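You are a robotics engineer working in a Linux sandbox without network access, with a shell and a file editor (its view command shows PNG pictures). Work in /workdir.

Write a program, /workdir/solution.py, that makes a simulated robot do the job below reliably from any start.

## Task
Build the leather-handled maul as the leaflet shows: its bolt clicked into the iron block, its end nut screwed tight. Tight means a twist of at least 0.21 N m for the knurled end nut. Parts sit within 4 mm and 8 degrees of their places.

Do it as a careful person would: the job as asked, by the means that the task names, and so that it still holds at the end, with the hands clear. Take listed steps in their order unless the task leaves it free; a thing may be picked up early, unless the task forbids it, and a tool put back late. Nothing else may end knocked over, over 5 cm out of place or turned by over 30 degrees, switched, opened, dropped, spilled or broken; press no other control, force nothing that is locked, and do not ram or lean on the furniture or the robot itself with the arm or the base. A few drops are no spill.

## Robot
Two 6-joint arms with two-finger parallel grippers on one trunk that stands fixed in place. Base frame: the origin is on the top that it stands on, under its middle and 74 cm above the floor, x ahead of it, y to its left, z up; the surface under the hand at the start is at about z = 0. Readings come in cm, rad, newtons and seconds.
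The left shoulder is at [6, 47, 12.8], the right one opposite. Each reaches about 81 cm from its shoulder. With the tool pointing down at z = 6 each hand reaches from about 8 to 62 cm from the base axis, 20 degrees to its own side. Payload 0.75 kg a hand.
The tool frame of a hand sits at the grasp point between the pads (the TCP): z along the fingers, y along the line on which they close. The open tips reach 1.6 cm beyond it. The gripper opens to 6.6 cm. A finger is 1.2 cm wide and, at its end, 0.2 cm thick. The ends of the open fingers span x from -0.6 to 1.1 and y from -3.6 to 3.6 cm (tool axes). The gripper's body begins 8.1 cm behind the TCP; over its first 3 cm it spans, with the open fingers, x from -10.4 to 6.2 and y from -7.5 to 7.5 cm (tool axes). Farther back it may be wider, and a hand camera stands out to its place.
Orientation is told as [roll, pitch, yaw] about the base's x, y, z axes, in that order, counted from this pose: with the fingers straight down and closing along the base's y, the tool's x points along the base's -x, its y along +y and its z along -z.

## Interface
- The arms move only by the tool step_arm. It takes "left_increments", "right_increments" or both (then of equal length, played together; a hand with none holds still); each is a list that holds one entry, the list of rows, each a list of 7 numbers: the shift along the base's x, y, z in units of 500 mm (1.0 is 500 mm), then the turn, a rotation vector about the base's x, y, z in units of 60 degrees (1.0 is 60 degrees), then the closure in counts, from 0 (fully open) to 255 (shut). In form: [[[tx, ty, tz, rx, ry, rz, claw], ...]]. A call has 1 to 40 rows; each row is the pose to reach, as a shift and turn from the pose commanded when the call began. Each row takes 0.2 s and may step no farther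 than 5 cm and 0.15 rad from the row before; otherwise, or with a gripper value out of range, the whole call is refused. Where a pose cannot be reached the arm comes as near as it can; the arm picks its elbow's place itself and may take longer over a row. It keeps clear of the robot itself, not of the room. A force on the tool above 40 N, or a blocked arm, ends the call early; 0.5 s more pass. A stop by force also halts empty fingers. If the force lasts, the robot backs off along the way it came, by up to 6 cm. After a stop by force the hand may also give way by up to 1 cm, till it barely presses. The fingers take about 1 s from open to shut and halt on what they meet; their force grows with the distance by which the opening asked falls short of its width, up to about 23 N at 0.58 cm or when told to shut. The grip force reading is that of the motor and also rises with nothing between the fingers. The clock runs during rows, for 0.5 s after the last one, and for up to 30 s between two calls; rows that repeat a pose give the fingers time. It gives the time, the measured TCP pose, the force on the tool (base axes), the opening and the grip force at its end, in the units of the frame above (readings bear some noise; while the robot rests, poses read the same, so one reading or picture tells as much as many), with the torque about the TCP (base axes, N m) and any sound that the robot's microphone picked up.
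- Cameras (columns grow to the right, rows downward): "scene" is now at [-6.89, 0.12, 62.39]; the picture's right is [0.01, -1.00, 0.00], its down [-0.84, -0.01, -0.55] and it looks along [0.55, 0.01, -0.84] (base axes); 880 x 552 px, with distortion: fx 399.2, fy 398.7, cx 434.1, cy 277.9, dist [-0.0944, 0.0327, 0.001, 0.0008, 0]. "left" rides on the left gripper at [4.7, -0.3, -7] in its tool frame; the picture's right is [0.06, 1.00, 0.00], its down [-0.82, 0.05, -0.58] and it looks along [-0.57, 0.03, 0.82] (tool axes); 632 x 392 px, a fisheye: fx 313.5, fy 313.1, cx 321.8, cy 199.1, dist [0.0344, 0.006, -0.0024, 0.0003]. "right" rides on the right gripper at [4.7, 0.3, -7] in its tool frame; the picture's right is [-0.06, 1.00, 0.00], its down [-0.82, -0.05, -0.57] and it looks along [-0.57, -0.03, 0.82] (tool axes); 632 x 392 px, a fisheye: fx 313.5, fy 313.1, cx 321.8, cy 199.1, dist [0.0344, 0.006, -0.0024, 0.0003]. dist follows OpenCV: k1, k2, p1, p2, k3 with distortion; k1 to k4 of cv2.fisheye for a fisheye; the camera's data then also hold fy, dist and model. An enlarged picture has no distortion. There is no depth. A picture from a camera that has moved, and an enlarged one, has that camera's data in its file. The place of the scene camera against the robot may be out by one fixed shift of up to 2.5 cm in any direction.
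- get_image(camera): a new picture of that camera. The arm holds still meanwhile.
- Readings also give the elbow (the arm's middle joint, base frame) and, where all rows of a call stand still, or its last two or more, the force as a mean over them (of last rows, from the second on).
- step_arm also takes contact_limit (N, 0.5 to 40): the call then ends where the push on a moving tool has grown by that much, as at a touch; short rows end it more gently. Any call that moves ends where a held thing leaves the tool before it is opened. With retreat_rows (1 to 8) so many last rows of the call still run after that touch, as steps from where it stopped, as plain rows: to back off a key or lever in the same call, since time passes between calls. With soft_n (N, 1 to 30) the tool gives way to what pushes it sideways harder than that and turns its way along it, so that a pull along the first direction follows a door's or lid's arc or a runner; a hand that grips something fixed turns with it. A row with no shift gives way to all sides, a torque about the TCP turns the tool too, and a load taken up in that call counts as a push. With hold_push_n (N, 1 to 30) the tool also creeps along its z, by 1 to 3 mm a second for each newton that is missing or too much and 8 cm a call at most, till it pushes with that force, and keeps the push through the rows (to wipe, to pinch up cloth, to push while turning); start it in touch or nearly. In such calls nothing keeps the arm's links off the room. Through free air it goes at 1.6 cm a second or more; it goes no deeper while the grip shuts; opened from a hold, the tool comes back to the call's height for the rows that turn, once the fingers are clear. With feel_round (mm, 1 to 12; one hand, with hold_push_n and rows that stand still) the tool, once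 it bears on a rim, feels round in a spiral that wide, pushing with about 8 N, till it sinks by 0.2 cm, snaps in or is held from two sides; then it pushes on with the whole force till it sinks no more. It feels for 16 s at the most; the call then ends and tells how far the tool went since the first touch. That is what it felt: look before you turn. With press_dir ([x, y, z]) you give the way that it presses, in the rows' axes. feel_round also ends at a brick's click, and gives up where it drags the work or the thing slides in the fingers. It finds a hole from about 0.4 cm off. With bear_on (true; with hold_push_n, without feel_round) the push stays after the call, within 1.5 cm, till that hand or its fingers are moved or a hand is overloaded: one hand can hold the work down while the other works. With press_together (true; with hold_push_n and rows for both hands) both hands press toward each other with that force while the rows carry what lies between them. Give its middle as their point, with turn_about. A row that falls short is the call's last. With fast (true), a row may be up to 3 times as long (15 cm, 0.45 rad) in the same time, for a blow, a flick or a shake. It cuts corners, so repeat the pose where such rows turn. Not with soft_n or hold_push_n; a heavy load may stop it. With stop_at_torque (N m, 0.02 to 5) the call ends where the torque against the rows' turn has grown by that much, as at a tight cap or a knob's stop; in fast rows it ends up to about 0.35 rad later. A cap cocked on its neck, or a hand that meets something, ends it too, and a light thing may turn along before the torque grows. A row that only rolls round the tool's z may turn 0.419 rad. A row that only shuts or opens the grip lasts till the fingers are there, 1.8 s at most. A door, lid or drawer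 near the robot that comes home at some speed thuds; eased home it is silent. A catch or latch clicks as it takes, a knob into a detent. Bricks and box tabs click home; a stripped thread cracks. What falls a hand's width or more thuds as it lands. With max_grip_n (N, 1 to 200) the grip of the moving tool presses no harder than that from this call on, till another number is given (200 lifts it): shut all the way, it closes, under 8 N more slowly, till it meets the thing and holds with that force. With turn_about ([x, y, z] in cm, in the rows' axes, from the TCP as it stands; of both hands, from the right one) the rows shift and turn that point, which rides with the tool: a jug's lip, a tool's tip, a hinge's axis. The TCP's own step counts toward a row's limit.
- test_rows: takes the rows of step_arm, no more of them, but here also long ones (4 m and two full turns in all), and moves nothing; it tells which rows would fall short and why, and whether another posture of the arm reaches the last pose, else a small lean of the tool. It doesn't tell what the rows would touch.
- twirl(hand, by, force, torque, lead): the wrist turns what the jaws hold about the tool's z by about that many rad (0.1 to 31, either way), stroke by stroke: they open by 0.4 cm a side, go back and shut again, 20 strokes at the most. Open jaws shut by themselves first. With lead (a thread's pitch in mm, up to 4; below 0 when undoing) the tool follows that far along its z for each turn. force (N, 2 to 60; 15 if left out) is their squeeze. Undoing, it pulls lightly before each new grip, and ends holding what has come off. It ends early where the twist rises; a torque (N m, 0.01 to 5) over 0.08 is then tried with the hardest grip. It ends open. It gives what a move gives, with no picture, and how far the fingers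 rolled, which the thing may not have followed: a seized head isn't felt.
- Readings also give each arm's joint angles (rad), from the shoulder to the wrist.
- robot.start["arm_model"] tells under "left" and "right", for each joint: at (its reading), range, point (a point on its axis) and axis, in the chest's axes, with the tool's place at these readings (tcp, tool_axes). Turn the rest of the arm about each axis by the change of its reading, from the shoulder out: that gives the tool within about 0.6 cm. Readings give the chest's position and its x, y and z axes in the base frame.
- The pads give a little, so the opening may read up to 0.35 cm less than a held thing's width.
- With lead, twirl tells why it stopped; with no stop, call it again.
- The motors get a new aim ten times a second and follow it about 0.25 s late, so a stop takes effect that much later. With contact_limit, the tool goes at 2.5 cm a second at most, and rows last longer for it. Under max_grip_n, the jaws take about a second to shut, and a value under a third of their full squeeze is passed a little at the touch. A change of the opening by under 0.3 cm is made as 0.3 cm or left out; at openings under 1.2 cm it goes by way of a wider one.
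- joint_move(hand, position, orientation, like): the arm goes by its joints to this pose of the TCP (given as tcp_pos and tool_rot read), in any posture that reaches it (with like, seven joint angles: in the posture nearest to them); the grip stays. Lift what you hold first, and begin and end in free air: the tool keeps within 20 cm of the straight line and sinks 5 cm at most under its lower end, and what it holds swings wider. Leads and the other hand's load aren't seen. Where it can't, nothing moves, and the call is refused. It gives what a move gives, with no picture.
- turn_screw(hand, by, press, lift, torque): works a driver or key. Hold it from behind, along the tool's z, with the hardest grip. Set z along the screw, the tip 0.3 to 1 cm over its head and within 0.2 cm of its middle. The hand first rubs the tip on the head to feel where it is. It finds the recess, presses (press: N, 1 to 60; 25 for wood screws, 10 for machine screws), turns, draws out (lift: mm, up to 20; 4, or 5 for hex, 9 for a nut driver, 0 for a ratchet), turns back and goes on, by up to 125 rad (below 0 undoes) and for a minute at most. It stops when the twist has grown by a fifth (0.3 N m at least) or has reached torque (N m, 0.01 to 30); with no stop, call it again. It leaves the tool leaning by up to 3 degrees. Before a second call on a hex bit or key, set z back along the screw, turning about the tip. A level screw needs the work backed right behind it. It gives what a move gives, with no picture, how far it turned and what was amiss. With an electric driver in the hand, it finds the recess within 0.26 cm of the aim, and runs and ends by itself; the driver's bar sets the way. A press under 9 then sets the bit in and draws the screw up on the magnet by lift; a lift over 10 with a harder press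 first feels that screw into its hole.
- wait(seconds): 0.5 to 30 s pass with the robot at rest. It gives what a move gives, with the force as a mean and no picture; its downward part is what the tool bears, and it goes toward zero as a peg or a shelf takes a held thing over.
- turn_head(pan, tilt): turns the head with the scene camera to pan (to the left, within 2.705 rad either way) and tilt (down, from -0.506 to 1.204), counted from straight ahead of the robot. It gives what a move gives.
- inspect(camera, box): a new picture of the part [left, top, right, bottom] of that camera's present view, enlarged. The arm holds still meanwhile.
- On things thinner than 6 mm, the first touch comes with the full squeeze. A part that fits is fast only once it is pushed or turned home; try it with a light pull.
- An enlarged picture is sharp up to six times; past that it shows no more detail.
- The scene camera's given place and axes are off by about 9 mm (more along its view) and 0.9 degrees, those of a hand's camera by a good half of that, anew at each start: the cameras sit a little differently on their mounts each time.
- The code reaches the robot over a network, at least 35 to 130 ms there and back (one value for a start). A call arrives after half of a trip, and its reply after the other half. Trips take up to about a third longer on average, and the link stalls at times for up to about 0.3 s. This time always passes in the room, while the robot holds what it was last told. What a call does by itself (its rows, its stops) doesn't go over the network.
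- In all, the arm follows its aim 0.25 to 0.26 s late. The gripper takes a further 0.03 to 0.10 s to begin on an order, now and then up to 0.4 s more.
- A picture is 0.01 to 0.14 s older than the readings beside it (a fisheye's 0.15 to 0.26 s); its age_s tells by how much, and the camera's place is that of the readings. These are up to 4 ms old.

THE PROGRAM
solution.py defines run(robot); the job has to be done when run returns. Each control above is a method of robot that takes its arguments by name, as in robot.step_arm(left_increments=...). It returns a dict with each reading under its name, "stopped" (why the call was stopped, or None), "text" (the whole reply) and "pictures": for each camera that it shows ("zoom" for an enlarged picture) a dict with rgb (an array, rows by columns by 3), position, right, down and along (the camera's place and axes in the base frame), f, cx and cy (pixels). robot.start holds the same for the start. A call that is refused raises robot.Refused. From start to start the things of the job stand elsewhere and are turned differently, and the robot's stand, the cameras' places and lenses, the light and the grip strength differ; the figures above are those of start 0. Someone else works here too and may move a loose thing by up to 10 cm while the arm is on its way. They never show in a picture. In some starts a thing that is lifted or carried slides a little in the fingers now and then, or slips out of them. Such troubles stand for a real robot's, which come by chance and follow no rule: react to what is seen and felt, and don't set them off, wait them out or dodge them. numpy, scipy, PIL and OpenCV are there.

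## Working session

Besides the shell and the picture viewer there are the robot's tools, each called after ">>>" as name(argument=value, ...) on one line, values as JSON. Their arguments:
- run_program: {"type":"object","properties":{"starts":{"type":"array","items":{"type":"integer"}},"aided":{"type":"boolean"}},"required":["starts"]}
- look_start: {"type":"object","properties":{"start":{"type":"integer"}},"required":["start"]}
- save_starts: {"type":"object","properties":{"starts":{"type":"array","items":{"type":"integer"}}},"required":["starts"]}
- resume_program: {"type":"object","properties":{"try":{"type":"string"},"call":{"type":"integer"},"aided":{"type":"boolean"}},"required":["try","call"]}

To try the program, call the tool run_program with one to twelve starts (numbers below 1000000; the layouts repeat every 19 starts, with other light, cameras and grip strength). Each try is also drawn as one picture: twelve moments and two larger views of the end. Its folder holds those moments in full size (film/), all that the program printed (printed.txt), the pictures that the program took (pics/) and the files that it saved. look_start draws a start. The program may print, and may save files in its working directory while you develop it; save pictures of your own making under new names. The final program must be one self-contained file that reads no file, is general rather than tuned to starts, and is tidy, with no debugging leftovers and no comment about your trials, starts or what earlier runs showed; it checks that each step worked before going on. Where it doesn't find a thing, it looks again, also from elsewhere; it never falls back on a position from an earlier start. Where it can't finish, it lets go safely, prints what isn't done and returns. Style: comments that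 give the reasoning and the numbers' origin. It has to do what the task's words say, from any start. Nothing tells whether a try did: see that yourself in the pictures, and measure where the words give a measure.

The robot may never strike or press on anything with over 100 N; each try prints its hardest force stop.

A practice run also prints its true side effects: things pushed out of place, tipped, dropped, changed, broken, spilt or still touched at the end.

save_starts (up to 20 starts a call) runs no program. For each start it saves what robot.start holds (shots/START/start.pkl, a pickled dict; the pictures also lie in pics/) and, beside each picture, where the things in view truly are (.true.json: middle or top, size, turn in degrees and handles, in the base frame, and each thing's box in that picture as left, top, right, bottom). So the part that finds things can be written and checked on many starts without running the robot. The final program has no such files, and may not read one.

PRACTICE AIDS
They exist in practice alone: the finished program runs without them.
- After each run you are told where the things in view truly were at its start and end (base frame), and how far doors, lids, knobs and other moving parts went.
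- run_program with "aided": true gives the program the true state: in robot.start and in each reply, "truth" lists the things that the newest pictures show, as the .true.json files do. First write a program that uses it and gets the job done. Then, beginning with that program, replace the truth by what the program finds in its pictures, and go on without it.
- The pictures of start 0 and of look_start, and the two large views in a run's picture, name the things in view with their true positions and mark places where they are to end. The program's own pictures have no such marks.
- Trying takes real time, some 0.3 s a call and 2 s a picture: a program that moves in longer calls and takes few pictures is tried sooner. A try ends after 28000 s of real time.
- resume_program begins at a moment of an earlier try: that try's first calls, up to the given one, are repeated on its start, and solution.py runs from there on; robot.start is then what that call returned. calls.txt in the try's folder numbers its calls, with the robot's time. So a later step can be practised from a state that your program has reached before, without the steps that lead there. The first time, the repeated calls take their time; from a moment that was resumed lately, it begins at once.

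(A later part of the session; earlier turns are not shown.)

```bash
cd /workdir && cat src/50_parts.py src/55_survey.py
```

```text
# --------------------------------------------------------------------- parts
# Sizes as measured in enlarged pictures; each frame sits in the middle of the underside.

TRAY_FLOOR = 0.4
TRAY_RIM = 1.7
BOSS_TOP, SOCKET_FLOOR = 3.5, 2.2
BOLT_LENGTH, BOLT_RADIUS, HEAD_HEIGHT = 20.5, 0.5, 1.3
BOLT_TOP = SOCKET_FLOOR + BOLT_LENGTH
STACK_FOOT = 3.6  # the first plate's underside
PITCH, LEAD_IN = 0.15, 0.2  # of the thread, and how far the nut slips on before that takes
TIGHT = 0.21  # N m


def disc(radius, bottom, top):
    return Turned([(0, bottom), (radius, bottom), (radius, top), (0, top)])


def shaft(bottom, top=BOLT_LENGTH):
    """The bolt between two heights. Its last 2.7 cm are threaded, which makes it a little thinner."""
    thread = BOLT_LENGTH - 2.7
    profile = [(BOLT_RADIUS, z) for z in (bottom, min(top, thread)) if bottom < thread]
    if top > thread:
        profile += [(0.46, max(bottom, thread)), (0.46, top - 0.2), (0.48, top - 0.12), (0.38, top), (0, top)]
    return Turned(profile)


IRON = Turned([(0, 0), (5.9, 0), (6.2, 0.3), (6.2, 1.9), (5.9, SOCKET_FLOOR), (0, SOCKET_FLOOR)])
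BOSS = disc(1.8, SOCKET_FLOOR, BOSS_TOP)
SOCKET_FLATS = 1.76
HEAD = Prism(1.7, HEAD_HEIGHT)
BOLT_FOOT = Turned([(0, 0), (0.92, 0), (0.92, HEAD_HEIGHT), (BOLT_RADIUS, HEAD_HEIGHT), (BOLT_RADIUS, 7)])
CUP = Turned([(0, 0), (1.4, 0), (1.4, 1.3), (1.1, 1.3), (1.1, 1.29)])


class Kind:
    """A kind of part: its shape, its colour, and how a hand takes it.

    `colour` is red over green, green over blue, and green over a tray's, on
    the circle `face` (radius, height) of its top.
    `hold` is the height of the fingertips' lowest corner over its underside.
    `tilts` are the leans of the hand (degrees), the best first. The bolt has
    to pass in front of the hand, and clears its housing from 55 degrees on;
    flat parts allow no such lean, or the hand's camera would meet the tray.
    """

    def __init__(self, name, shape, colour, face, hold, tilts, reversible=False, radius=None, height=None, bare=None):
        self.name, self.shape, self.colour, self.face = name, shape, colour, face
        self.hold, self.tilts = hold, np.radians(tilts)
        self.radius = shape.radius if radius is None else radius
        self.height = shape.height if height is None else height
        self.bare = shape if bare is None else bare  # as it looks out of its holder
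        self.reversible = reversible  # the same either way up
        self.opening = min(FULL_OPENING, 2 * self.radius + 1.8)  # of the fingers that go round it


BRASS = 1.47, 2.05, 1.0
RING = tube(1.7, 1.6, 0.04, grooves=(0.4, 0.8, 1.2))
BLOCK = Kind('iron block', Group(IRON, BOSS), (0.94, 0.95, 1.0), (4.5, 2.2), 0, [], radius=6.2, height=BOSS_TOP)
BOLT = Kind('bolt', Group(CUP, shaft(HEAD_HEIGHT, 6)), (1.03, 0.99, 1.0), (1.25, 1.3), 2.3, [55],
            radius=BOLT_RADIUS, height=BOLT_LENGTH, bare=BOLT_FOOT)
PLATE = Kind('end plate', tube(2.6, 0.9, 0.1), BRASS, (1.8, 0.9), 0.15, [47, 38, 30], True)
CORE = Kind('core weight', tube(1.55, 5.4, 0.2), (1.19, 1.02, 1.2), (1.0, 5.4), 2.0, [55], True)
NYLON = Kind('nylon head', tube(2.8, 5.6, 0.2, bore=1.6), (1.07, 1.08, 2.9), (2.1, 5.6), 2.0, [55], True)
FERRULE = Kind('ferrule', bored([(2.2, 0), (2.2, 0.6), (1.7, 1.5)]), (1.1, 1.03, 1.35), (1.2, 1.5), 0.12, [45, 38, 30])
TAN = Kind('tan ring', RING, (1.39, 1.77, 1.7), (1.2, 1.6), 0.35, [45, 38, 30], True)
BLACK = Kind('black ring', RING, (1.18, 1.05, 0.48), (1.2, 1.6), 0.35, [45, 38, 30], True)
RED = Kind('red ring', RING, (3.5, 1.1, 0.46), (1.2, 1.6), 0.35, [45, 38, 30], True)
POMMEL = Kind('pommel', bored([(1.7, 0), (2, 0.4), (2, 1.2), (1.9, 1.3)]), BRASS, (1.3, 1.3), 0.35, [45, 38, 30])
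NUT = Kind('end nut', Turned([(0.5, 0.07), (0.5, 0.06), (0.56, 0), (1.45, 0), (1.45, 1.6), (0, 1.9)]), BRASS, (1.2, 1.6),
           0.4, [45, 38, 30])

# The leaflet's steps 3 to 13, from the block up.
STACK = [PLATE, CORE, NYLON, PLATE, FERRULE, TAN, BLACK, RED, BLACK, TAN, POMMEL]
KINDS = [BLOCK, BOLT, *STACK, NUT]


class Thing:
    """A part where it was last seen. One that is not `standing` as it was laid out may lie any way."""

    def __init__(self, kind, pose, standing=True):
        self.kind, self.pose, self.standing = kind, pose, standing
        self.shape = kind.shape if standing else kind.bare
        self.floor = pose[2, 3]  # the height of what it stands on

    @property
    def place(self):
        return self.pose[:3, 3]

    @property
    def middle(self):
        return apply(self.pose, self.kind.bare.height / 2 * UP)

    def pillars(self):
        """Upright cylinders (middle, radius, top) that hold it."""
        radius, height = self.kind.radius, self.kind.height
        if self.standing:
            return [(self.place[:2], radius, self.place[2] + height)]
        axis = apply(self.pose, np.outer(np.linspace(0, height, int(height / 2) + 2), UP))
        return [(point[:2], radius, point[2] + radius * np.sin(lean_of(self.pose))) for point in axis]

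    def overlaps(self, other):
        apart = np.linalg.norm((self.middle - other.middle)[:2])
        return apart < max(self.kind.radius, 1.4) + max(other.kind.radius, 1.4) - 0.3

    def points(self):
        """Corners of a box round its lowest 6 cm, to aim a camera at."""
        r, h = max(self.kind.radius, 1.4), min(self.kind.height, 6)
        return apply(self.pose, [(x, y, z) for x, y in ((r, 0), (0, r), (-r, 0), (0, -r)) for z in (0, h)])

    def reversed(self):
        """The same part, its other end taken for the underside."""
        return Thing(self.kind, self.pose @ frame(self.kind.height * UP, FINGERS_DOWN), False)

    def grasp(self, heading, tilt):
        """The tool's pose for taking it; the heading and the lean are in the part's own frame.

        The jaws close in toward their tips, so they touch a little beyond
        the part's axis; that is where the tips' corner goes.
        """
        # A lying bolt is taken nearer to its middle, or its weight would swing it round.
        axes, hold = hand_axes(heading, tilt), (self.kind.hold + 2.2 * (self.kind is BOLT and lean_of(self.pose) > 1)) * UP
        ahead = (0.1 + 0.07 * self.kind.radius) * np.array([np.cos(heading), np.sin(heading), 0])
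        grasp = self.pose @ frame(hold + ahead - axes @ TIP_CORNER, axes)
        if self.standing:
            return grasp
        # What rolls comes to rest against a rim, so the tips stay over that if they can.
        lowest = max(min(TRAY_RIM + 0.1, apply(self.pose, hold)[2] - 0.3), apply(self.pose, self.shape.corners())[:, 2].min() + 0.12)
        tips = np.vstack([finger_corners(2 * self.kind.radius, side, [0]) for side in (1, -1)])
        return moved(grasp, max(0, lowest - apply(grasp, tips)[:, 2].min()) * UP)


class Maul(Thing):
    """The block and what is on it so far."""

    def __init__(self, pose):
        super().__init__(BLOCK, pose)
        self.parts = []  # the kind of each, and the height of its underside

    @property
    def top(self):
        """Of the stack on the bolt."""
        return max([STACK_FOOT] + [foot + kind.height for kind, foot in self.parts[1:]])

    def seat(self, kind):
        """The height of the next part's underside. The nylon head goes over the core, down to the same plate."""
        return SOCKET_FLOOR if kind is BOLT else self.parts[-1][1] if kind is NYLON else self.top

    def add(self, kind):
        self.parts.append((kind, self.seat(kind)))
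        self.shape = Group(IRON, BOSS, *(kind.shape.raised(foot) for kind, foot in self.parts[1:4]))

    def post(self, level):
        """The shapes that stand on the axis from 5 cm under `level` up, in a frame at that level."""
        shapes = [kind.shape.raised(foot - level) for kind, foot in self.parts[1:] if foot + kind.height > level - 5]
        return shapes + [shaft(max(level - 6, self.top) - SOCKET_FLOOR).raised(SOCKET_FLOOR - level)]

    def pillars(self):
        return [(self.place[:2], kind.radius, foot + kind.height) for kind, foot in [(BLOCK, 0), *self.parts]]

    def hides(self, eye, place):
        solids = [(disc(radius, 0, top).corners() + (*middle, 0), 1.0) for middle, radius, top in self.pillars()[1:]]
        return hidden_by(solids, eye, place[None])[0]


# -------------------------------------------------------------------- survey


def on_level(view, pixel, height):
    """Where the sight through a pixel of an enlarged picture meets a height."""
    sight = ((pixel - view.centre) / view.focal) @ view.pose[:3, :2].T + view.pose[:3, 2]
    return view.eye + sight * (height - view.eye[2]) / sight[..., 2:]


def colour_round(view, pose, radius, height):
    """The median colour on a circle about the pose's axis."""
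    around = np.linspace(0, 2 * np.pi, 40, endpoint=False)
    circle = apply(pose, np.c_[radius * np.cos(around), radius * np.sin(around), 0 * around + height])
    return np.median(sample(view.rgb, view.project(circle)[None])[0], axis=0) + 1.0


def ground_of(view, kind, pose):
    """The height of what a part stands on and the brightness that a tray would have there."""
    red, green, blue = colour_round(view, pose, max(kind.radius, 1.4) + 0.8, 0)
    wood = kind is BLOCK or red / blue > 1.4  # the wood is twice as red as blue, and 1.6 times as bright as a tray
    return (0.0, green / 1.6) if wood else (TRAY_FLOOR, green)


def colour_error(view, kind, pose):
    """How far the part's top is from its kind's colour; 1 is what light and cameras can do."""
    red, green, blue = colour_round(view, pose, *kind.face)
    seen = red / green, green / blue, green / ground_of(view, kind, pose)[1]
    return np.linalg.norm(np.log(np.divide(seen, kind.colour)) / (0.16, 0.25, 0.5))


def edge_maps(view, blur):
    """For each of twelve directions, how clearly an edge runs across it; with a wide blank border."""
    tensor = edge_tensor(view, blur)
    return np.array([np.pad(agreement(tensor, np.array([np.cos(a), np.sin(a)])), 160)
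                     for a in np.arange(12) * np.pi / 12], np.float32)


def likely_places(view, maps, shape, count, pose=np.eye(4), level=TRAY_FLOOR, spacing=6):
    """Shifts of a pose to `level` at which the picture's edges suit the shape: (score, shift), the best first."""
    rows, columns = view.rgb.shape[:2]
    scores, tile, pad = np.zeros((rows, columns), np.float32), 110, (maps.shape[1] - rows) // 2
    for top, left in np.mgrid[:rows:tile, :columns:tile].reshape(2, -1).T:  # within a tile the outline hardly changes
        area = scores[top:top + tile, left:left + tile]
        middle = np.array([left, top]) + np.array(area.shape[::-1]) // 2
        outline = Outline(view, shape, moved(pose, on_level(view, middle, level)), spacing, border=-pad)
        ways = np.round(np.arctan2(*outline.across.T[::-1]) / np.pi * len(maps)).astype(int) % len(maps)
        corners = np.clip(np.round(outline.pixels - middle), -pad, pad).astype(int) + (left + pad, top + pad)
        for way, (x, y) in zip(ways, corners):
            area += maps[way, y:y + area.shape[0], x:x + area.shape[1]] / len(ways)
    places = []
    while len(places) < count and scores.max() > 0.25:
        pixel = [int(v) for v in np.unravel_index(scores.argmax(), scores.shape)[::-1]]
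        places.append((scores.max(), on_level(view, pixel, level)))
        cv2.circle(scores, pixel, 3 * spacing + 2, 0, -1)
    return places


def things_in(view, maul):
    """What looks like a standing part in an enlarged view from above: (score, thing), the best first."""
    maps, found = edge_maps(view, 1.7), []
    kinds = list(dict.fromkeys(KINDS))
    for shape in dict.fromkeys(kind.shape for kind in kinds):
        alike = [kind for kind in kinds if kind.shape is shape]
        shape = maul.shape if maul and BLOCK in alike else shape
        for _, place in likely_places(view, maps, shape, 3 + 3 * len(alike)):
            fit = Fit(view, shape, frame(place), [1.5] * 3 + [0.01, 0.01, 1e-3],
                      reaches=(12, 8, 4, 2.5) if alike[0] is BLOCK else (4, 3, 2.5))
            error, kind = min(((colour_error(view, kind, fit.pose), kind) for kind in alike), key=lambda e: e[0])
            floor = ground_of(view, kind, fit.pose)[0]
            # How far off it is by its size, over how far by the table: the head's height is out by up to 5 %.
            scale = (view.eye[2] - fit.pose[2, 3]) / (view.eye[2] - floor)
            score = fit.support - 0.05 * error ** 2 - 0.05 * ((scale - 0.99) / 0.04) ** 2
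            if score > 0.5 and view.inside(view.project(Thing(kind, fit.pose).points()), -25).all():
                found.append((score, scale, kind, on_level(view, view.project(fit.pose[:3, 3]), floor)))
    found.sort(key=lambda entry: -entry[0])
    nearer = (1 - np.median([entry[1] for entry in found[:5]] + [1.0])) * np.array([1, 1, 0])
    return [(score, Thing(kind, frame(place + nearer * (view.eye - place)))) for score, _, kind, place in found]


def changes_in(view, earlier):
    """A picture, 0 to 1, of where a view from the head differs from an earlier one of the same spot."""
    pixels = np.moveaxis(np.mgrid[:view.rgb.shape[0], :view.rgb.shape[1]][::-1], 0, 2)
    before = sample(earlier.smooth(2.5), earlier.project(on_level(view, pixels, 0) + earlier.eye - view.eye))
    changed = np.abs(view.smooth(2.5) - before).max(2) > EDGE_STEP
    return cv2.GaussianBlur(changed.astype(np.float32), (0, 0), 6)


def ways_to_lie(kind):
    """Poses of a part with its middle at the origin and its axis in all directions, its ends 0.6 cm apart."""
    step = 0.6 / np.hypot(kind.bare.radius, kind.bare.height / 2)
    most = np.pi / 2 if kind.reversible else np.pi
    leans = np.radians([0, 80, 92, 104]) if kind is BOLT else np.linspace(0, most, int(most / step) + 2)
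    return [frame(axes=rotation([lean * np.cos(yaw), lean * np.sin(yaw), 0])) @ frame(-kind.bare.height / 2 * UP)
            for lean in leans for yaw in np.linspace(0, 2 * np.pi, int(2 * np.pi * np.sin(lean) / step) + 1, endpoint=False)]


def fallen_in(view, kind, allowed, solids=()):
    """A part that may lie any way in an enlarged view, with its middle where `allowed`: (merit, fit), the best first."""
    centre = kind.bare.height / 2 * UP
    alike = [other for other in KINDS if other.shape is kind.shape]

    def merit(fit):
        """The evidence, less for hanging in the air (a bigger thing looks so) or lying in the table."""
        lowest = apply(fit.pose, kind.bare.corners())[:, 2].min()
        if min(alike, key=lambda other: colour_error(view, other, fit.pose)) is not kind or not allowed(apply(fit.pose, centre)):
            return -np.inf
        return fit.evidence - 2 * max(0, lowest - 0.9) - 4 * max(0, -0.4 - lowest)

    def spread_out(ranked, count, per_place):
        chosen = []
        for pose in ranked:
            near = [other for other in chosen if np.linalg.norm(apply(other, centre) - apply(pose, centre)) < 1.5]
            if len(chosen) < count and len(near) < per_place and all(other[:3, 2] @ pose[:3, 2] < 0.96 for other in near):
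                chosen.append(pose)
        return chosen

    ground = on_level(view, np.array(view.rgb.shape[1::-1]) / 2, 2.0)
    small = view.reduced(7 * np.linalg.norm(ground - view.eye) / view.focal[0])  # 7 pixels a cm
    maps, starts, found = edge_maps(small, 1.2), [], []
    for pose in ways_to_lie(kind):
        level = TRAY_FLOOR - apply(pose, kind.bare.corners())[:, 2].min()
        starts += [(score, moved(pose, place)) for score, place in likely_places(small, maps, kind.bare, 12, pose, level, 4)
                   if allowed(place)]
    poses = spread_out([pose for _, pose in sorted(starts, key=lambda start: -start[0])], 60, 12)
    for _ in range(3):  # shadows and highlights mislead the small copy, so the best fits are tried again a little turned
        fits = [Fit(view, kind.bare, start, [0.7] * 3 + [0.15] * 3, solids, (8, 5, 3, 2.5))
                for pose in poses for start in search(view, kind.bare, pose, 0.7, 0, solids, 2)]
        if kind is BOLT:  # its whole length tells it from a tray's rim, and head from tip
            fits = [Fit(view, Group(kind.bare, shaft(kind.bare.height)), fit.pose, [0.3] * 3 + [0.05] * 3, solids) for fit in fits]
        found = sorted(found + [(merit(fit), fit) for fit in fits], key=lambda entry: -entry[0])
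        poses = [moved(pose, turn=turn * pose[:3, axis], about=apply(pose, centre))
                 for pose in spread_out([fit.pose for _, fit in found], 4, 2) for axis in (0, 1) for turn in (0.15, -0.15)]
    return [(merit, fit) for merit, fit in found if merit > 0]
```

```bash
cd /workdir && cat src/60_room.py; cat src/90_dev.py; cat xa.py xe.py
```

```text
# ------------------------------------------------------- calibration and paths


class Calibration:
    """Finds the joints' offsets and the cameras' turn from looks at standing parts.

    Every part stands upright at a known height, and the block stays in one
    place; the offsets are those with which all looks agree on that.
    """

    def __init__(self, arms):
        self.arms = list(arms.values())
        self.looks = []
        self.turns = np.zeros((2, 3))  # of each camera about the fingertips, which fixed its place

    def add(self, arm, fit, height, block=False):
        seen = np.linalg.inv(arm.pose @ arm.mount) @ fit.pose
        # 1 mm and 0.3 degrees: what constant offsets leave unexplained.
        noise = fit.covariance[:5, :5] + np.diag([0.1, 0.1, 0.1, 0.005, 0.005]) ** 2
        self.looks.append((self.arms.index(arm), arm.joints, seen, noise, height, block))
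        for _ in range(3):
            self.improve()
        fit.pose = arm.pose @ arm.mount @ seen

    def forget_landmark(self):
        self.looks = [(*look[:-1], False) for look in self.looks]

    def improve(self):
        """One Gauss-Newton step for 2 x 6 offsets, 2 x 3 camera turns and the block's x and y."""
        spread = np.r_[np.full(12, 0.04), np.full(6, 0.008), 100, 100]
        information = np.diag(spread ** -2.0)
        gradient = -information @ np.r_[self.arms[0].offsets, self.arms[1].offsets, self.turns.ravel(), 0, 0]
        poses = [self.arms[i].pose_at(joints) @ self.arms[i].mount @ seen for i, joints, seen, *_ in self.looks]
        blocks = [pose[:2, 3] for pose, look in zip(poses, self.looks) if look[-1]]
        middle = np.median(blocks, 0) if blocks else np.zeros(2)
        for pose, (i, joints, _, noise, height, block) in zip(poses, self.looks):
            arm, tool = self.arms[i], self.arms[i].pose_at(joints)
            error = np.r_[pose[:3, 3] - (*middle, height), np.cross(UP, pose[:3, 2])[:2]]
            jacobian = np.zeros((5, 20))
            jacobian[:, 6 * i:6 * i + 6] = arm.jacobian(joints, pose[:3, 3])[:5]
            lever = np.cross(tool[:3, :3].T, pose[:3, 3] - apply(tool, FINGER_END)).T
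            jacobian[:, 12 + 3 * i:15 + 3 * i] = np.vstack([lever, tool[:2, :3]])
            jacobian[:2, 18:] = -np.eye(2)
            rows = slice(0 if block else 2, 5)
            weight = np.linalg.inv(noise[rows, rows])
            weight /= 1 + error[rows] @ weight @ error[rows] / 25  # a look that is far out counts less
            information += jacobian[rows].T @ weight @ jacobian[rows]
            gradient -= jacobian[rows].T @ weight @ error[rows]
        step = np.linalg.solve(information, gradient)
        for i, arm in enumerate(self.arms):
            turn = step[12 + 3 * i:15 + 3 * i]
            arm.offsets = arm.offsets + step[6 * i:6 * i + 6]
            arm.mount = moved(arm.mount, turn=turn, about=FINGER_END)
            self.turns[i] += turn


def to_pillar(points, middle, radius, top):
    """The distance of points from an upright cylinder; below zero inside it."""
    beside, above = np.linalg.norm(points[..., :2] - middle, axis=-1) - radius, points[..., 2] - top
    return np.hypot(np.maximum(beside, 0), np.maximum(above, 0)) + np.minimum(np.maximum(beside, above), 0)


def to_line(points, start, end):
    share = np.clip(((points - start) * (end - start)).sum(-1) / ((end - start) ** 2).sum(-1), 0, 1)
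    return np.linalg.norm(points - start - share[..., None] * (end - start), axis=-1)


class Room:
    """What stands about, and the ways past it."""

    def __init__(self, arms):
        self.arms = arms
        self.things = []
        self.random = np.random.default_rng(0)

    def gaps(self, arm, path, opening=None, without=(), floor=TRAY_RIM):
        """The room (cm) between the arm and each obstacle, at each point of a path.

        The fingers and their load may go down to `floor`.
        The last column is the robot's own body, from which it keeps away by
        itself: it would stop short. Its sizes are those that test_rows shows.
        """
        path = np.atleast_2d(path)
        centres, radii = arm.balls(path, opening)
        low = (radii == 0) | (np.arange(len(radii)) >= len(radii) - len(arm.load))
        gaps = [centres[..., 2] - np.where(low, floor, TRAY_RIM), to_pillar(centres, (0, 0), 5.5, 3)]  # table, trunk's foot
        for thing in self.things:
            if thing not in without:
                gaps += [to_pillar(centres, *pillar) for pillar in thing.pillars()]
        if self.things:
            # The leaflet stands behind the farthest thing and leans back from it.
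            edge = max(middle[0] + radius for thing in self.things for middle, radius, _ in thing.pillars()) + 2.5
            gaps.append(edge + 0.3 * centres[..., 2] - centres[..., 0])
        for other in self.arms.values():
            if other is not arm:
                others, sizes = other.balls(other.joints)
                others, sizes = others[0, sizes > 0], sizes[sizes > 0]
                gaps.append((np.linalg.norm(centres[:, :, None] - others, axis=3) - sizes).min(2))
        as_read = arm.balls(path - arm.offsets, opening)[0]
        elbows = apply_each(arm.links(path)[:, 1], arm.points[2])[:, None]
        own = np.min([to_pillar(as_read, arm.shoulder[:2], 11.2, 7.9), to_pillar(as_read, arm.shoulder[:2] - (14.5, 0), 7.1, 7.9),
                      to_line(as_read, arm.shoulder, 0.25 * arm.shoulder + 0.75 * elbows) - 4.8], axis=0)
        own[:, :6] = np.inf  # the forearm's balls
        gaps.append(np.minimum(own, to_line(as_read, np.array([5.7, 0, 0]), np.array([-14.7, 0, 50])) - 0.6))
        return (np.array(gaps) - radii).min(2).T

    def allows(self, arm, pose, margin):
        joints = arm.solve(pose)
        return joints is not None and self.gaps(arm, joints).min() > margin

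    def route(self, arm, goal):
        """A path of joint readings to `goal` that keeps 3 cm from each obstacle, or failing that less.
        Near its ends it may be as close to one as they are."""
        start = arm.joints
        ends = self.gaps(arm, [start, goal])

        def through(*stops):
            return np.vstack([start] + [np.linspace(a, b, int(np.abs(b - a).max() / 0.04) + 2)[1:]
                                        for a, b in zip(stops, stops[1:])])

        def margin_of(path):
            gone = np.cumsum(np.r_[0, np.linalg.norm(np.diff(arm.pose_at(path)[:, :3, 3], axis=0), axis=1)])[:, None]
            gaps = self.gaps(arm, path)
            excused = gaps > np.minimum(ends[0] + 0.15 * gone, ends[1] + 0.15 * (gone[-1] - gone)) - 0.3
            gaps[:, -1] *= 1.5
            return np.where(excused, np.inf, gaps).min()

        def raised(joints, by):
            higher = arm.solve(moved(arm.pose_at(joints), by * UP), joints)
            return joints if higher is None or np.abs(higher - joints).max() > 2 else higher

        heights = arm.pose_at(np.array([start, goal]))[:, 2, 3]
        plans = [(start, goal)] + [(start, raised(start, max(0, top - heights[0])),
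                                    raised(goal, max(0, top - heights[1])), goal) for top in (12, 18, 24, 30, 35)]
        for size in np.linspace(0.15, 0.7, 80):  # failing those, by way of a posture picked at random
            _, up, down, _ = plans[self.random.integers(1, 6)]
            via = np.clip((up + down) / 2 + self.random.normal(0, size, 6), *arm.limits)
            via[4] = max(via[4], 0.3)
            plans.append((start, up, via, down, goal))
        best, widest = None, 0.7
        for plan in plans:
            path = through(*plan)
            margin = margin_of(path)
            if margin > widest + 0.2:
                best, widest = path, margin
            if widest > 2.8:
                break
        return best


import pickle, os, time, base64, zlib
np.set_printoptions(precision=2, suppress=True, linewidth=200)
LOG = []; CALLS = [0]; T0 = time.time()
def note(*a):
    a = [np.round(x, 2) if isinstance(x, (float, np.ndarray)) else x for x in a]
    with open('notes.txt', 'a') as f: print('[%d]' % CALLS[0], *a, file=f)
class Recorder:
    def __init__(s, robot): s.r = robot; s.start = robot.start; s.Refused = robot.Refused; s.last = robot.start; s.truth = robot.start.get('truth')
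    def __getattr__(s, name):
        def call(**kw):
            r = getattr(s.r, name)(**kw); CALLS[0] += 1
            if r.get('truth'): s.truth = r['truth']
            for p in r.get('pictures', {}).values(): p['call'] = CALLS[0]
            if 'left_tcp_pos' in r: s.last = r
            if r.get('stopped'): note('STOPPED', r['stopped'])
            for k in r:
                if 'sound' in k or 'heard' in k: note('SOUND', k, r[k])
            LOG.append(dict(call=CALLS[0], name=name, kw=kw, r={k: v for k, v in r.items() if k != 'pictures'}))
            return r
        return call
_view_init = View.__init__
def _vi(s, picture, pose=None):
    _view_init(s, picture, pose); s.call = picture.get('call', 0)
View.__init__ = _vi
_find = find
def find(view, shape, pose, *a, **k):
    t = time.process_time(); f = _find(view, shape, pose, *a, **k)
    LOG.append(dict(call=view.call, name='find', cam=view.pose.copy(), args=pickle_shapes((shape, pose, a, k)), pose=f.pose.copy(), support=f.support, cov=f.covariance))
    d = difference(pose, f.pose)
    note('  find', view.call, 'sup', f.support, 'd', d[:3], np.degrees(d[3:]).round(1), 't', time.process_time() - t)
    return f
def pickle_shapes(o):
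    if isinstance(o, (list, tuple)): return type(o)(pickle_shapes(x) for x in o)
    if isinstance(o, dict): return {k: pickle_shapes(x) for k, x in o.items()}
    if type(o).__name__ in ('Turned', 'Lines', 'Group', 'Prism'): return {'__cls__': type(o).__name__, **pickle_shapes(o.__dict__)}
    return o
class _P(pickle.Pickler):
    def persistent_id(s, o):
        if isinstance(o, Recorder): return 'robot'
        if isinstance(o, Kind): return 'kind:' + o.name
        if isinstance(o, type) and o.__name__ in globals() and globals()[o.__name__] is o and o.__module__ == Job.__module__: return 'cls:' + o.__name__
    def reducer_override(s, o):
        if type(o).__module__ == Job.__module__ and not isinstance(o, type) and hasattr(o, '__dict__'):
            d = dict(o.__dict__)
            if isinstance(o, View): d['smoothed'] = {}; d['rgb'] = np.zeros(d['rgb'].shape, np.uint8)
            import copyreg
            return copyreg._reconstructor, (type(o), object, None), d
        return NotImplemented
def checkpoint(job, name):
    import io
    b = io.BytesIO(); _P(b, 4).dump(job)
    with open('ck_%s_%d.txt' % (name, CALLS[0]), 'w') as f: f.write(base64.b64encode(zlib.compress(b.getvalue())).decode())
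    note('CHECKPOINT', name, 'robot t', job.robot.last['time'], 'real', time.time() - T0)
def restore(robot, text, calls):
    import io
    class U(pickle.Unpickler):
        def persistent_load(s, i):
            if i == 'robot': return robot
            if i[:4] == 'cls:': return globals()[i[4:]]
            return next(v for v in globals().values() if isinstance(v, Kind) and v.name == i[5:])
    CALLS[0] = calls
    return U(io.BytesIO(zlib.decompress(base64.b64decode(text)))).load()
def truth_things(robot, noise=0.8):
    T = robot.truth; T = T['things'] if isinstance(T, dict) else T; rng = np.random.default_rng(0); sh = rng.normal(0, noise, 2); out = []
    names = {'iron': BLOCK, 'nylon': NYLON, 'plate': PLATE, 'ferrule': FERRULE, 'core': CORE, 'tan ': TAN, 'black': BLACK, 'red ': RED, 'pommel': POMMEL, 'bolt': BOLT, 'nut': NUT}
    for t in T:
        for n, k in names.items():
            if n in t['name']: out.append(Thing(k, frame([*(np.array(t['centre'][:2]) + sh), t['foot_top_z'][0]])))
    return out
def truth(robot, name, near=None):
    T = robot.truth or []; T = T['things'] if isinstance(T, dict) else T
    if name == 'head': name = 'nylon'
    return [(t['centre'], t['yaw'], t['tilt'], t['foot_top_z'][0]) for t in T if name in t['name'] and (near is None or np.hypot(*(t['centre'] - near)[:2]) < 3)]
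def run(robot):
    robot = Recorder(robot)
    try: experiment(robot)
    except Exception:
        import traceback; note(traceback.format_exc()); print(traceback.format_exc()[-80:])
    finally:
        note('END real', time.time() - T0, 'robot', robot.last['time'])
        pickle.dump(LOG, open('log.pkl', 'wb'))
def experiment(robot):
    job = restore(robot, *CK) if 'CK' in globals() else Job(robot)
    job.build()
def experiment(robot):
    job = restore(robot, *CK) if 'CK' in globals() else Job(robot)
    rng = np.random.default_rng(int(abs(robot.start['left_tcp_pos'][0]) * 1000) + SEED)
    take = Bench.take; done = set()
    def dropping(self, arm, thing, plan):
        take(self, arm, thing, plan)
        kind = thing.kind; key = len(self.to_do)
        note('LIFTED', truth(robot, kind.name.split()[-1]) if kind is BOLT else '')
        if kind is BOLT and key in done: robot.get_image(camera='scene'); note('LIFTED', truth(robot, 'bolt'))
        if key in done: return
        done.add(key)
        if rng.random() > CHANCE.get(kind.name, CHANCE['*']): return
        if rng.random() < FORCED or kind is BOLT:
            for _ in range(200):
                place = thing.place + rng.normal(0, 2, 3); place[2] = rng.uniform(8, 12)
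                pose = frame(place, hand_axes(arm.bearing(place) + rng.uniform(-1, 1), rng.uniform(0.3, 1.2)) @ rotation(rng.uniform(-3, 3) * UP))
                lean = lean_of(pose @ self.in_hand)
                if not (0.2 < lean < 0.5 if kind is BOLT else lean > (1.9 if kind in (FERRULE, POMMEL) else 1.2)): continue
                if self.room.allows(arm, pose, 1.5): self.go(arm, pose); break
        self.let_go(arm); robot.wait(seconds=2)
        self.lost[kind] = apply(arm.pose, FINGER_END)
        raise Trouble('DROPPED %s' % kind.name)
    Bench.take = dropping
    if not job.axis:
        for arm in job.arms.values():
            arm.find_mount(robot.start['pictures'][arm.side]); job.rise(arm, 28)
        job.persist(job.prepare); checkpoint(job, 'cal')
    while len(job.to_do) > UNTIL:
        job.persist(job.fit_next)
        job.to_do, job.threading = job.to_do[1:], None
        checkpoint(job, 'left%02d' % len(job.to_do))
    for arm in job.arms.values(): job.park(arm)
SEED = 0
CHANCE = {'*': 1.0}
FORCED = 0.6
UNTIL = 12
```

```bash
cd /workdir && sed -n 1,380p src/70_job.py
```

```text
# ------------------------------------------------------------ moving, looking

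# What the head looks at: first where the arms work best, then the rest of what they reach.
HEAD_SPOTS = (31, 0), (28, -27), (28, 27), (6, -24), (6, 24), (17, 0), (42, -24), (42, 24), (26, -46), (26, 46)


class Bench:
    """The two arms at the bench: moving about, finding things and taking them."""

    def __init__(self, robot):
        self.robot = robot
        self.arms = {}
        for side in ('left', 'right'):
            self.arms[side] = Arm(robot, side, self.arms)
        self.room = Room(self.arms)
        self.calibration = Calibration(self.arms)
        self.to_do = [BOLT, *STACK, NUT]
        self.maul = None
        self.head_error = np.zeros(3)  # where the hands find a thing less where the head does
        self.holder, self.held, self.in_hand = None, None, np.eye(4)  # the arm, the thing, its pose in the tool
        self.watcher = None
        self.first_views = {}  # the head's, by the spot that they show
        self.lost = {}  # for each kind of which a part has fallen or gone, where that last was
        self.blanks = []  # each kind and place at which a hand has looked in vain
        self.attempt = 0  # how often the present step has gone wrong
        self.shyness = 0.0  # cm more to keep from the robot's body, after an arm has fallen short

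    def other(self, arm):
        return next(other for other in self.arms.values() if other is not arm)

    def nearest_first(self, place):
        return sorted(self.arms.values(), key=lambda arm: np.linalg.norm(place - arm.shoulder))

    # -- moving

    def check(self, arm, reply):
        """Raises if the part has left the fingers or the move was stopped."""
        if arm is self.holder and arm.opening < 2 * self.held.kind.radius - 0.7:
            self.let_go(arm)
            self.lost[self.held.kind] = apply(arm.pose, FINGER_END)
            raise Trouble('the %s slipped out of the fingers' % self.held.kind.name)
        if reply['stopped']:
            self.shyness += 0.4 * ('fell short' in reply['stopped'])
            raise Trouble(reply['stopped'])
        return reply

    def go(self, arm, pose, opening=None):
        """Takes the hand to a pose by a free way."""
        if not arm.anchored:
            arm.anchor()
        goal = arm.solve(pose)
        path = None if goal is None else self.room.route(arm, goal)
        if path is None:
            raise Trouble('no free way for the %s arm' % arm.side)
        if arm is self.watcher:
            self.watcher = None
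        return self.check(arm, arm.follow(path, opening=opening))

    def slide(self, arm, pose, speed=1.5, about=None, **options):
        """Takes the hand straight to a pose nearby."""
        path = arm.line(pose, about=about)
        if path is None:
            raise Trouble('the %s arm cannot reach' % arm.side)
        return self.check(arm, arm.follow(path, speed, **options))

    def park(self, arm):
        """High up and to its own side, where the hand hides nothing from the head."""
        place = arm.shoulder * (1, 0.62, 0) + (16, 0, 31)
        if np.linalg.norm(arm.pose[:3, 3] - place) > 4:
            self.go(arm, frame(place, hand_axes(arm.bearing(place) / 2, 0.1)))

    def rise(self, arm, to):
        """Lifts a hand to a height, drawing it in if it is stretched out."""
        inward = unit((arm.shoulder - arm.pose[:3, 3]) * (1, 1, 0))
        for by in (0, 2, 4, 8):
            path = arm.line(moved(arm.pose, max(0, to - arm.pose[2, 3]) * UP + by * inward))
            if path is not None:
                return self.check(arm, arm.follow(path))

    def withdraw(self, arm, by):
        """Draws an open hand back from what stood between its fingers."""
        path = arm.line(moved(arm.pose, -by * unit(arm.pose[:3, 2] * (1, 1, 0.5))))
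        if path is not None:
            arm.follow(path, 2.0)

    def camera_on(self, arm, target, heading, tilt, distance, off_axis=0.38):
        """The tool's pose with the target `distance` from the camera, `off_axis` rad from the tool's z."""
        axes = hand_axes(heading, tilt)
        local = arm.mount[:3, 3] + distance * np.array([-np.sin(off_axis), 0, np.cos(off_axis)])
        return frame(target - axes @ local, axes)

    def work_heading(self, arm, aside=0.5):
        """Half a radian off the arm's own line keeps its wrist bent all the way down the bolt."""
        bearing = arm.bearing(self.maul.place)
        return bearing - aside * np.sign(bearing)

    # -- looking

    def head_view(self, spot):
        """An enlarged view from the head of some 60 by 45 cm of the table."""
        wide = View(self.robot.start['pictures']['scene'])
        sight = (*spot, 0) - wide.eye
        self.robot.turn_head(pan=float(np.arctan2(sight[1], sight[0])),
                             tilt=float(min(1.2, np.arctan2(-sight[2], np.hypot(sight[0], sight[1])))))
        half = np.minimum(wide.focal * (0.42, 0.263), wide.centre - 20)
        box = [int(v) for v in (*(wide.centre - half), *(wide.centre + half))]
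        picture = self.robot.inspect(camera='scene', box=box)['pictures']['zoom']
        return View(picture, moved(camera_pose(picture), self.head_error))

    def open_to(self, view, place):
        """Whether a place is within reach, and not one where the view shows the maul."""
        return np.hypot(*place[:2]) < 62 and place[0] < 52 and not (self.maul and self.maul.hides(view.eye, place))

    def choose(self, found, wanted):
        """Of things that may be there, each with its score, the likeliest that make up the wanted kinds."""
        def doubt(entry):
            return -entry[0] + 0.15 * sum(kind is entry[1].kind and np.linalg.norm((place - entry[1].middle)[:2]) < 3
                                          for kind, place in self.blanks)

        best = []
        for score, thing in sorted(found, key=doubt):
            if (sum(other.kind is thing.kind for _, other in best) < wanted.count(thing.kind)
                    and not any(thing.overlaps(other) for _, other in best)):
                best.append((-doubt((score, thing)), thing))
        return best

    def look_for_lost(self, kind, view, earlier, known):
        """Where a part may have fallen: where the view has changed, and best near where it was lost."""
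        changes = changes_in(view, earlier)

        def allowed(place):
            return (sample(changes, view.project(place)[None, None])[0, 0] > 0.5 and self.open_to(view, place)
                    and all(np.linalg.norm((place - thing.middle)[:2]) > thing.kind.radius for thing in known))

        found = []
        for _, fit in fallen_in(view, kind, allowed):
            thing = Thing(kind, fit.pose, False)
            if len(found) < 3 and not any(thing.overlaps(other) for _, other in found):
                found.append((fit.support - 0.04 * len(found) - 0.003 * np.linalg.norm((thing.middle - self.lost[kind])[:2]), thing))
        note('lost', kind.name, [(round(float(s), 2), t.middle.round(1).tolist(), round(np.degrees(lean_of(t.pose)))) for s, t in found])
        return found

    def survey(self):
        """Finds the block and the parts that are still to go on, with the head."""
        for arm in self.arms.values():
            self.park(arm)
        fresh = {} if self.first_views else {spot: self.head_view(spot) for spot in HEAD_SPOTS}
        self.first_views.update(fresh)
        wanted = [BLOCK] + self.to_do[self.holder is not None:]
        found = []
        for spot in HEAD_SPOTS:
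            view = fresh.get(spot) or self.head_view(spot)
            found += [(score, thing) for score, thing in things_in(view, self.maul)
                      if thing.kind is BLOCK or self.open_to(view, thing.place)]
            for kind in [kind for kind in self.lost if kind in wanted]:
                known = [thing for score, thing in self.choose(found, wanted) if score > 0.62 and thing.kind not in (kind, BLOCK)]
                found += self.look_for_lost(kind, view, self.first_views[spot], known)
            if sum(score > 0.6 or thing.kind is BLOCK for score, thing in self.choose(found, wanted)) == len(wanted):
                break
        # Failing all else, a part may be where it last was, or behind the maul: a hand will look there.
        guesses = [(0.45, thing.kind, thing.middle) for thing in self.room.things if thing is not self.maul]
        for kind, place in self.lost.items():
            behind = self.maul.place + 9 * unit((self.maul.place - view.eye) * (1, 1, 0))
            guesses += [(0.45, kind, place), (0.4, kind, behind)]
        found += [(score, Thing(kind, frame(place * (1, 1, 0)), False)) for score, kind, place in guesses]
        best = self.choose(found, wanted)
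        note('survey', [(t.kind.name[:5], round(float(s), 2), t.place.round(1).tolist()) + ('lying',) * (not t.standing) for s, t in best])
        block = next((thing for _, thing in best if thing.kind is BLOCK), self.maul)
        if block is None:
            raise Trouble('the iron block is not to be seen')
        self.maul = self.maul or Maul(block.pose)
        if np.linalg.norm(block.place - self.maul.place) > 2.5:  # the head is good to 2 cm; within that, the hands know better
            self.maul.pose = block.pose
        self.room.things = [self.maul, *(thing for _, thing in best if thing.kind is not BLOCK)]

    def examine(self, thing):
        """Looks from above, if need be from three sides, for a part that may lie any way; gives it as found, or None."""
        arm, found, looks = self.nearest_first(thing.place)[0], [], 0
        self.park(self.other(arm))
        for aside, tilt in np.roll([(0, 0), (1, 0.3), (-1, 0.3), (0, 0.45), (2.2, 0.2), (-2.2, 0.2), (0.5, 0.7), (-0.5, 0.7)], -self.attempt // 3, 0):
            pose = self.camera_on(arm, thing.middle, arm.bearing(thing.place) + aside, tilt, 21, 0.5)
            if looks < 3 and not (found and found[0][1].support > 0.55) and self.room.allows(arm, pose, 2.5):
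                self.go(arm, pose, FULL_OPENING)
                looks += 1
                found += fallen_in(arm.look([thing.middle], 7.5), thing.kind,
                                   lambda place: np.linalg.norm((place - thing.middle)[:2]) < 5, arm.fingers(0.1))
                found.sort(key=lambda entry: -entry[0])
                note('examine', thing.kind.name, [(round(float(m), 1), round(float(f.support), 2), f.pose[:3, 3].round(1).tolist(), round(np.degrees(lean_of(f.pose)))) for m, f in found[:1]], truth(self.robot, thing.kind.name.split()[0 if thing.kind.shape is RING else -1] + (' l' if thing.kind.shape is RING else '')))
        return Thing(thing.kind, found[0][1].pose, False) if found and found[0][1].support > 0.42 else None

    def see(self, arm, thing, reach, landmark=False):
        """Looks for a thing within `reach` of where it is believed; gives the view if it is there."""
        view = arm.look(thing.points(), 0.7 * reach + 0.6)
        if view is None:
            return None
        lean = 0.06 if reach > 2 else 0.02
        fit = find(view, thing.shape, thing.pose, [reach] * 3 + [lean, lean, 1e-3 if thing.standing else lean], reach,
                   min(reach, 1.5), arm.fingers(0.1), (24, 12, 6, 3, 2.5) if thing.kind is BLOCK else (12, 6, 3, 2.5))
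        note('see', thing.kind.name, fit.support, difference(thing.pose, fit.pose)[:3], 'z', fit.pose[2, 3] - thing.floor, 'lean', np.degrees(lean_of(fit.pose)))
        if fit.support < 0.4:
            return None
        if thing.standing:
            self.calibration.add(arm, fit, thing.floor, landmark)
            fit.pose[:3, :3] = thing.pose[:3, :3]
        thing.pose, view.pose = fit.pose, arm.pose @ arm.mount
        return view

    def see_block(self, arm, looks, landmark=False):
        """Looks at the block and its socket from several sides; gives the number of good looks."""
        seen = 0
        for aside, tilt, distance in ((0, 0.35, 24), (0.8, 0.6, 19), (0.5, 0.3, 28), (-0.6, 0.5, 27), (-0.7, 0.7, 19),
                                      (0.3, 0.6, 22), (-0.3, 0.45, 21)):
            poses = [self.camera_on(arm, self.maul.place + 2 * UP, self.work_heading(arm, aside), tilt + more, distance)
                     for more in (0, 0.15, 0.3)]
            pose = next((pose for pose in poses if self.room.allows(arm, pose, 3)), None)
            if pose is None or seen == looks:
                continue
            self.go(arm, pose, FULL_OPENING)
            view = self.see(arm, self.maul, 4.5 if seen < 2 else 2.0, landmark)
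            if view is not None:
                seen += 1
            if view is not None and not self.maul.parts:
                starts = [self.maul.pose @ frame(axes=rotation(yaw * UP)) for yaw in np.arange(6) * np.pi / 18]
                fit = max((Fit(view, hexagon(SOCKET_FLATS, BOSS_TOP), start, [0.04] * 3 + [0.003, 0.003, 0.15],
                               arm.fingers(0.1)) for start in starts), key=lambda fit: fit.support)
                note('socket', fit.support, np.degrees(wrap(yaw_of(fit.pose), np.pi / 3)))
                self.maul.pose = frame(self.maul.place, rotation(yaw_of(fit.pose) * UP))
        return seen

    def calibrate(self):
        """Finds where each hand truly is, and by how much the head is out."""
        self.calibration.forget_landmark()
        by_head = self.maul.place - self.head_error
        for arm in self.nearest_first(self.maul.place)[::-1]:
            self.park(self.other(arm))
            if self.see_block(arm, 5, landmark=True) < 3:
                raise Trouble('the %s hand does not find the block' % arm.side)
            note('offsets', arm.side, np.degrees(arm.offsets), self.maul.place)
        change = (self.maul.place - by_head) * (1, 1, 0) - self.head_error
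        self.head_error = self.head_error + change
        for thing in self.room.things:
            if thing is not self.maul:
                thing.place[:] += change

    # -- taking

    def awkwardness(self, arm, grasp, thing):
        """Of a pose with the fingers round a thing, with the way in and out; infinite if it cannot be taken."""
        joints = arm.solve(grasp)
        paths = [None] if joints is None else [arm.line(moved(grasp, shift), joints) for shift in (-6 * grasp[:3, 2], 7 * UP)]
        if any(path is None for path in paths):
            return np.inf
        path = np.vstack(paths)
        gaps = self.room.gaps(arm, path, thing.kind.opening, [thing], floor=-10).min(0)
        room, own = min(gaps[0] + 1.3, *gaps[1:-1]), gaps[-1] - self.shyness
        if room < 0.4 or gaps[0] < 0.15 or own < 0.8:
            return np.inf
        slack = np.minimum(path - arm.limits[0], arm.limits[1] - path).min()
        return (2 * max(0, 2 - room) + 2.5 * max(0, 2.8 - own) + 5 * max(0, 0.6 - path[:, 4].min()) + 4 * max(0, 0.2 - slack)
                + 0.5 * abs(wrap(heading_of(grasp) - self.work_heading(arm))) + 0.3 * np.abs(path[:, 3]).max())

    def plan_grasp(self, arm, thing):
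        """The heading and lean with which the arm takes a thing most easily; None if it cannot.

        A part that has fallen is taken so that it can go straight on the bolt,
        the hand leaning more there; one that is upside down has to be turned over first.
        """
        kind, plans = thing.kind, []
        tilts = list(zip(kind.tilts, (0, 2, 4)))
        if not thing.standing:
            tilts += zip(np.radians([55, 62, 70, 78, 105, 120, 135, 150]), (1, 1.5, 2.5, 4, 20, 21, 22, 23))
        for end_up in [thing] + [thing.reversed()] * (kind.reversible and not thing.standing):
            for tilt, penalty in tilts:
                for heading in np.radians(np.arange(0, 360, 4)):
                    grasp = end_up.grasp(heading, tilt)
                    if grasp[2, 2] < -0.5 and abs(grasp[2, 1]) < 0.4:  # the fingers point down, and the jaws are about level
                        plans.append((penalty + 8 * abs(grasp[2, 1]) + self.awkwardness(arm, grasp, thing), heading, tilt, end_up.pose))
        cost, heading, tilt, thing.pose = min(plans, key=lambda plan: plan[0], default=(np.inf, 0, 0, thing.pose))
        note('plan', arm.side, thing.kind.name, cost, np.degrees(wrap(heading - arm.bearing(thing.place))), np.degrees(tilt))
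        return (heading, tilt) if cost < np.inf else None

    def watch(self, arm):
        """Sets a hand where its camera has the whole bolt in view, about square to the other's."""
        if arm is self.watcher:
            return
        self.park(self.other(arm))
        heading = self.work_heading(self.other(arm))
        poses = [self.camera_on(arm, self.maul.place + 13 * UP, heading - apart * np.sign(heading), tilt, 25, 0.6)
                 for apart in np.roll((1.85, 1.6, 2.1), -(self.attempt // 2)) for tilt in (0.55, 0.75)]
        self.go(arm, next((pose for pose in poses if self.room.allows(arm, pose, 3)), poses[0]), FULL_OPENING)
        self.watcher = arm

    def fetch(self, kind):
        """Takes a part of that kind with the nearer hand that can, the other one watching the bolt."""
        def room_for(thing):
            return min(26, *(np.linalg.norm(thing.place - arm.shoulder) for arm in self.arms.values()))

        # Of two alike, first one that has fallen, else the one that is less cramped by an arm's foot.
        things = sorted((thing for thing in self.room.things if thing.kind is kind),
                        key=lambda thing: (thing.standing, -room_for(thing)))
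        for thing in things:
            if self.attempt or not thing.standing:
                index, place, thing = self.room.things.index(thing), thing.middle, self.examine(thing)
                if thing is None:
                    self.blanks.append((kind, place))
                    self.lost.setdefault(kind, place)
                    raise Trouble('the %s is not where it seemed to be' % kind.name)
                self.room.things[index] = thing
            for arm in self.nearest_first(thing.place):
                self.watch(self.other(arm))
                plan = self.plan_grasp(arm, thing)
                if plan is not None:
                    return self.take(arm, thing, plan)
        self.lost.setdefault(kind, self.maul.place)
        raise Trouble('no %s can be reached' % kind.name)

    def take(self, arm, thing, plan):
        kind = thing.kind

        def short_of_grasp(by):
            grasp = thing.grasp(*plan)
            return moved(grasp, -by * grasp[:3, 2])

        for _ in range(3):  # the plan was made for where the head saw the thing
            cost = self.awkwardness(arm, thing.grasp(*plan), thing)
            self.go(arm, short_of_grasp(6), FULL_OPENING)
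            if self.see(arm, thing, 3.0 if thing.standing else 1.0) is None:
                raise Trouble('the %s is not where it was' % kind.name)
            if self.awkwardness(arm, thing.grasp(*plan), thing) < cost + 1.5:
                break
            plan = self.plan_grasp(arm, thing)
            if plan is None:
                raise Trouble('the %s is out of reach' % kind.name)
        self.slide(arm, short_of_grasp(3.0))
        if self.see(arm, thing, 0.8) is None:
            raise Trouble('the %s is not where it was' % kind.name)
        self.slide(arm, short_of_grasp(0), 1.0, opening=kind.opening)
        self.in_hand = np.linalg.inv(arm.pose) @ thing.pose
        miss = difference(short_of_grasp(0), arm.pose)[:3]
        arm.grip(0)
        note('took', kind.name, np.degrees(plan), 'miss', miss, 'gap', arm.opening, 'squeeze', self.robot.last[arm.side + '_finger_force'])
        if not -0.5 < arm.opening - 2 * kind.radius < 0.3:
            raise Trouble('the fingers missed the %s' % kind.name)
        self.holder, self.held = arm, thing
        self.room.things.remove(thing)
        self.lost.pop(kind, None)
        heights = np.arange(kind.radius / 2, kind.height, max(kind.radius, 1.5))
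        arm.load = np.c_[apply(self.in_hand, np.outer(heights, UP)), np.full(len(heights), kind.radius)]
        self.slide(arm, moved(arm.pose, 7 * UP), 1.0)
        if plan[1] > np.pi / 2:
            self.put_back(arm)
            raise Trouble('the %s lay upside down' % kind.name)

    def put_back(self, arm):
        """Lets the held part down where it was taken from, as upright and as low as the hand can bring it."""
        thing, plans = self.held, []
        corners = apply(self.in_hand, thing.kind.bare.corners())
        ground = apply(thing.pose, thing.kind.bare.corners())[:, 2].min()
        for tilt in np.radians([30, 38, 45, 55, 65, 75, 85, 95]):
            for heading in np.radians(np.arange(0, 360, 15)):
                pose = frame(axes=hand_axes(heading, tilt))
                pose[:2, 3] = (thing.middle - apply(pose, corners.mean(0)))[:2]
                pose[2, 3] = ground + 0.1 - apply(pose, corners)[:, 2].min()
                hand = hand_balls(thing.kind.opening)
                drop = max(0, (np.where(hand[:, 3], TRAY_RIM + 0.3, ground + 0.1) + hand[:, 3] - apply(pose, hand[:, :3])[:, 2]).max())
                pose, lean = moved(pose, drop * UP), lean_of(pose @ self.in_hand)
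                # A flat part falls back on its underside from up to about 1 rad.
                plans.append((5 * lean + 40 * max(0, lean - 0.9) + drop + self.awkwardness(arm, pose, thing), pose))
        cost, pose = min(plans, key=lambda plan: plan[0])
        note('put back', cost, pose[:3, 3], np.degrees(lean_of(pose @ self.in_hand)))
        if cost == np.inf:
            raise Trouble('there is no room to put the %s down' % thing.kind.name)
        self.go(arm, moved(pose, 7 * UP))
        self.slide(arm, pose, 1.0, touching=True)
        self.let_go(arm)
        self.lost[thing.kind] = thing.middle
        self.slide(arm, moved(arm.pose, -6 * pose[:3, 2]))

    def let_go(self, arm):
        self.holder, arm.load = None, np.empty((0, 4))
```

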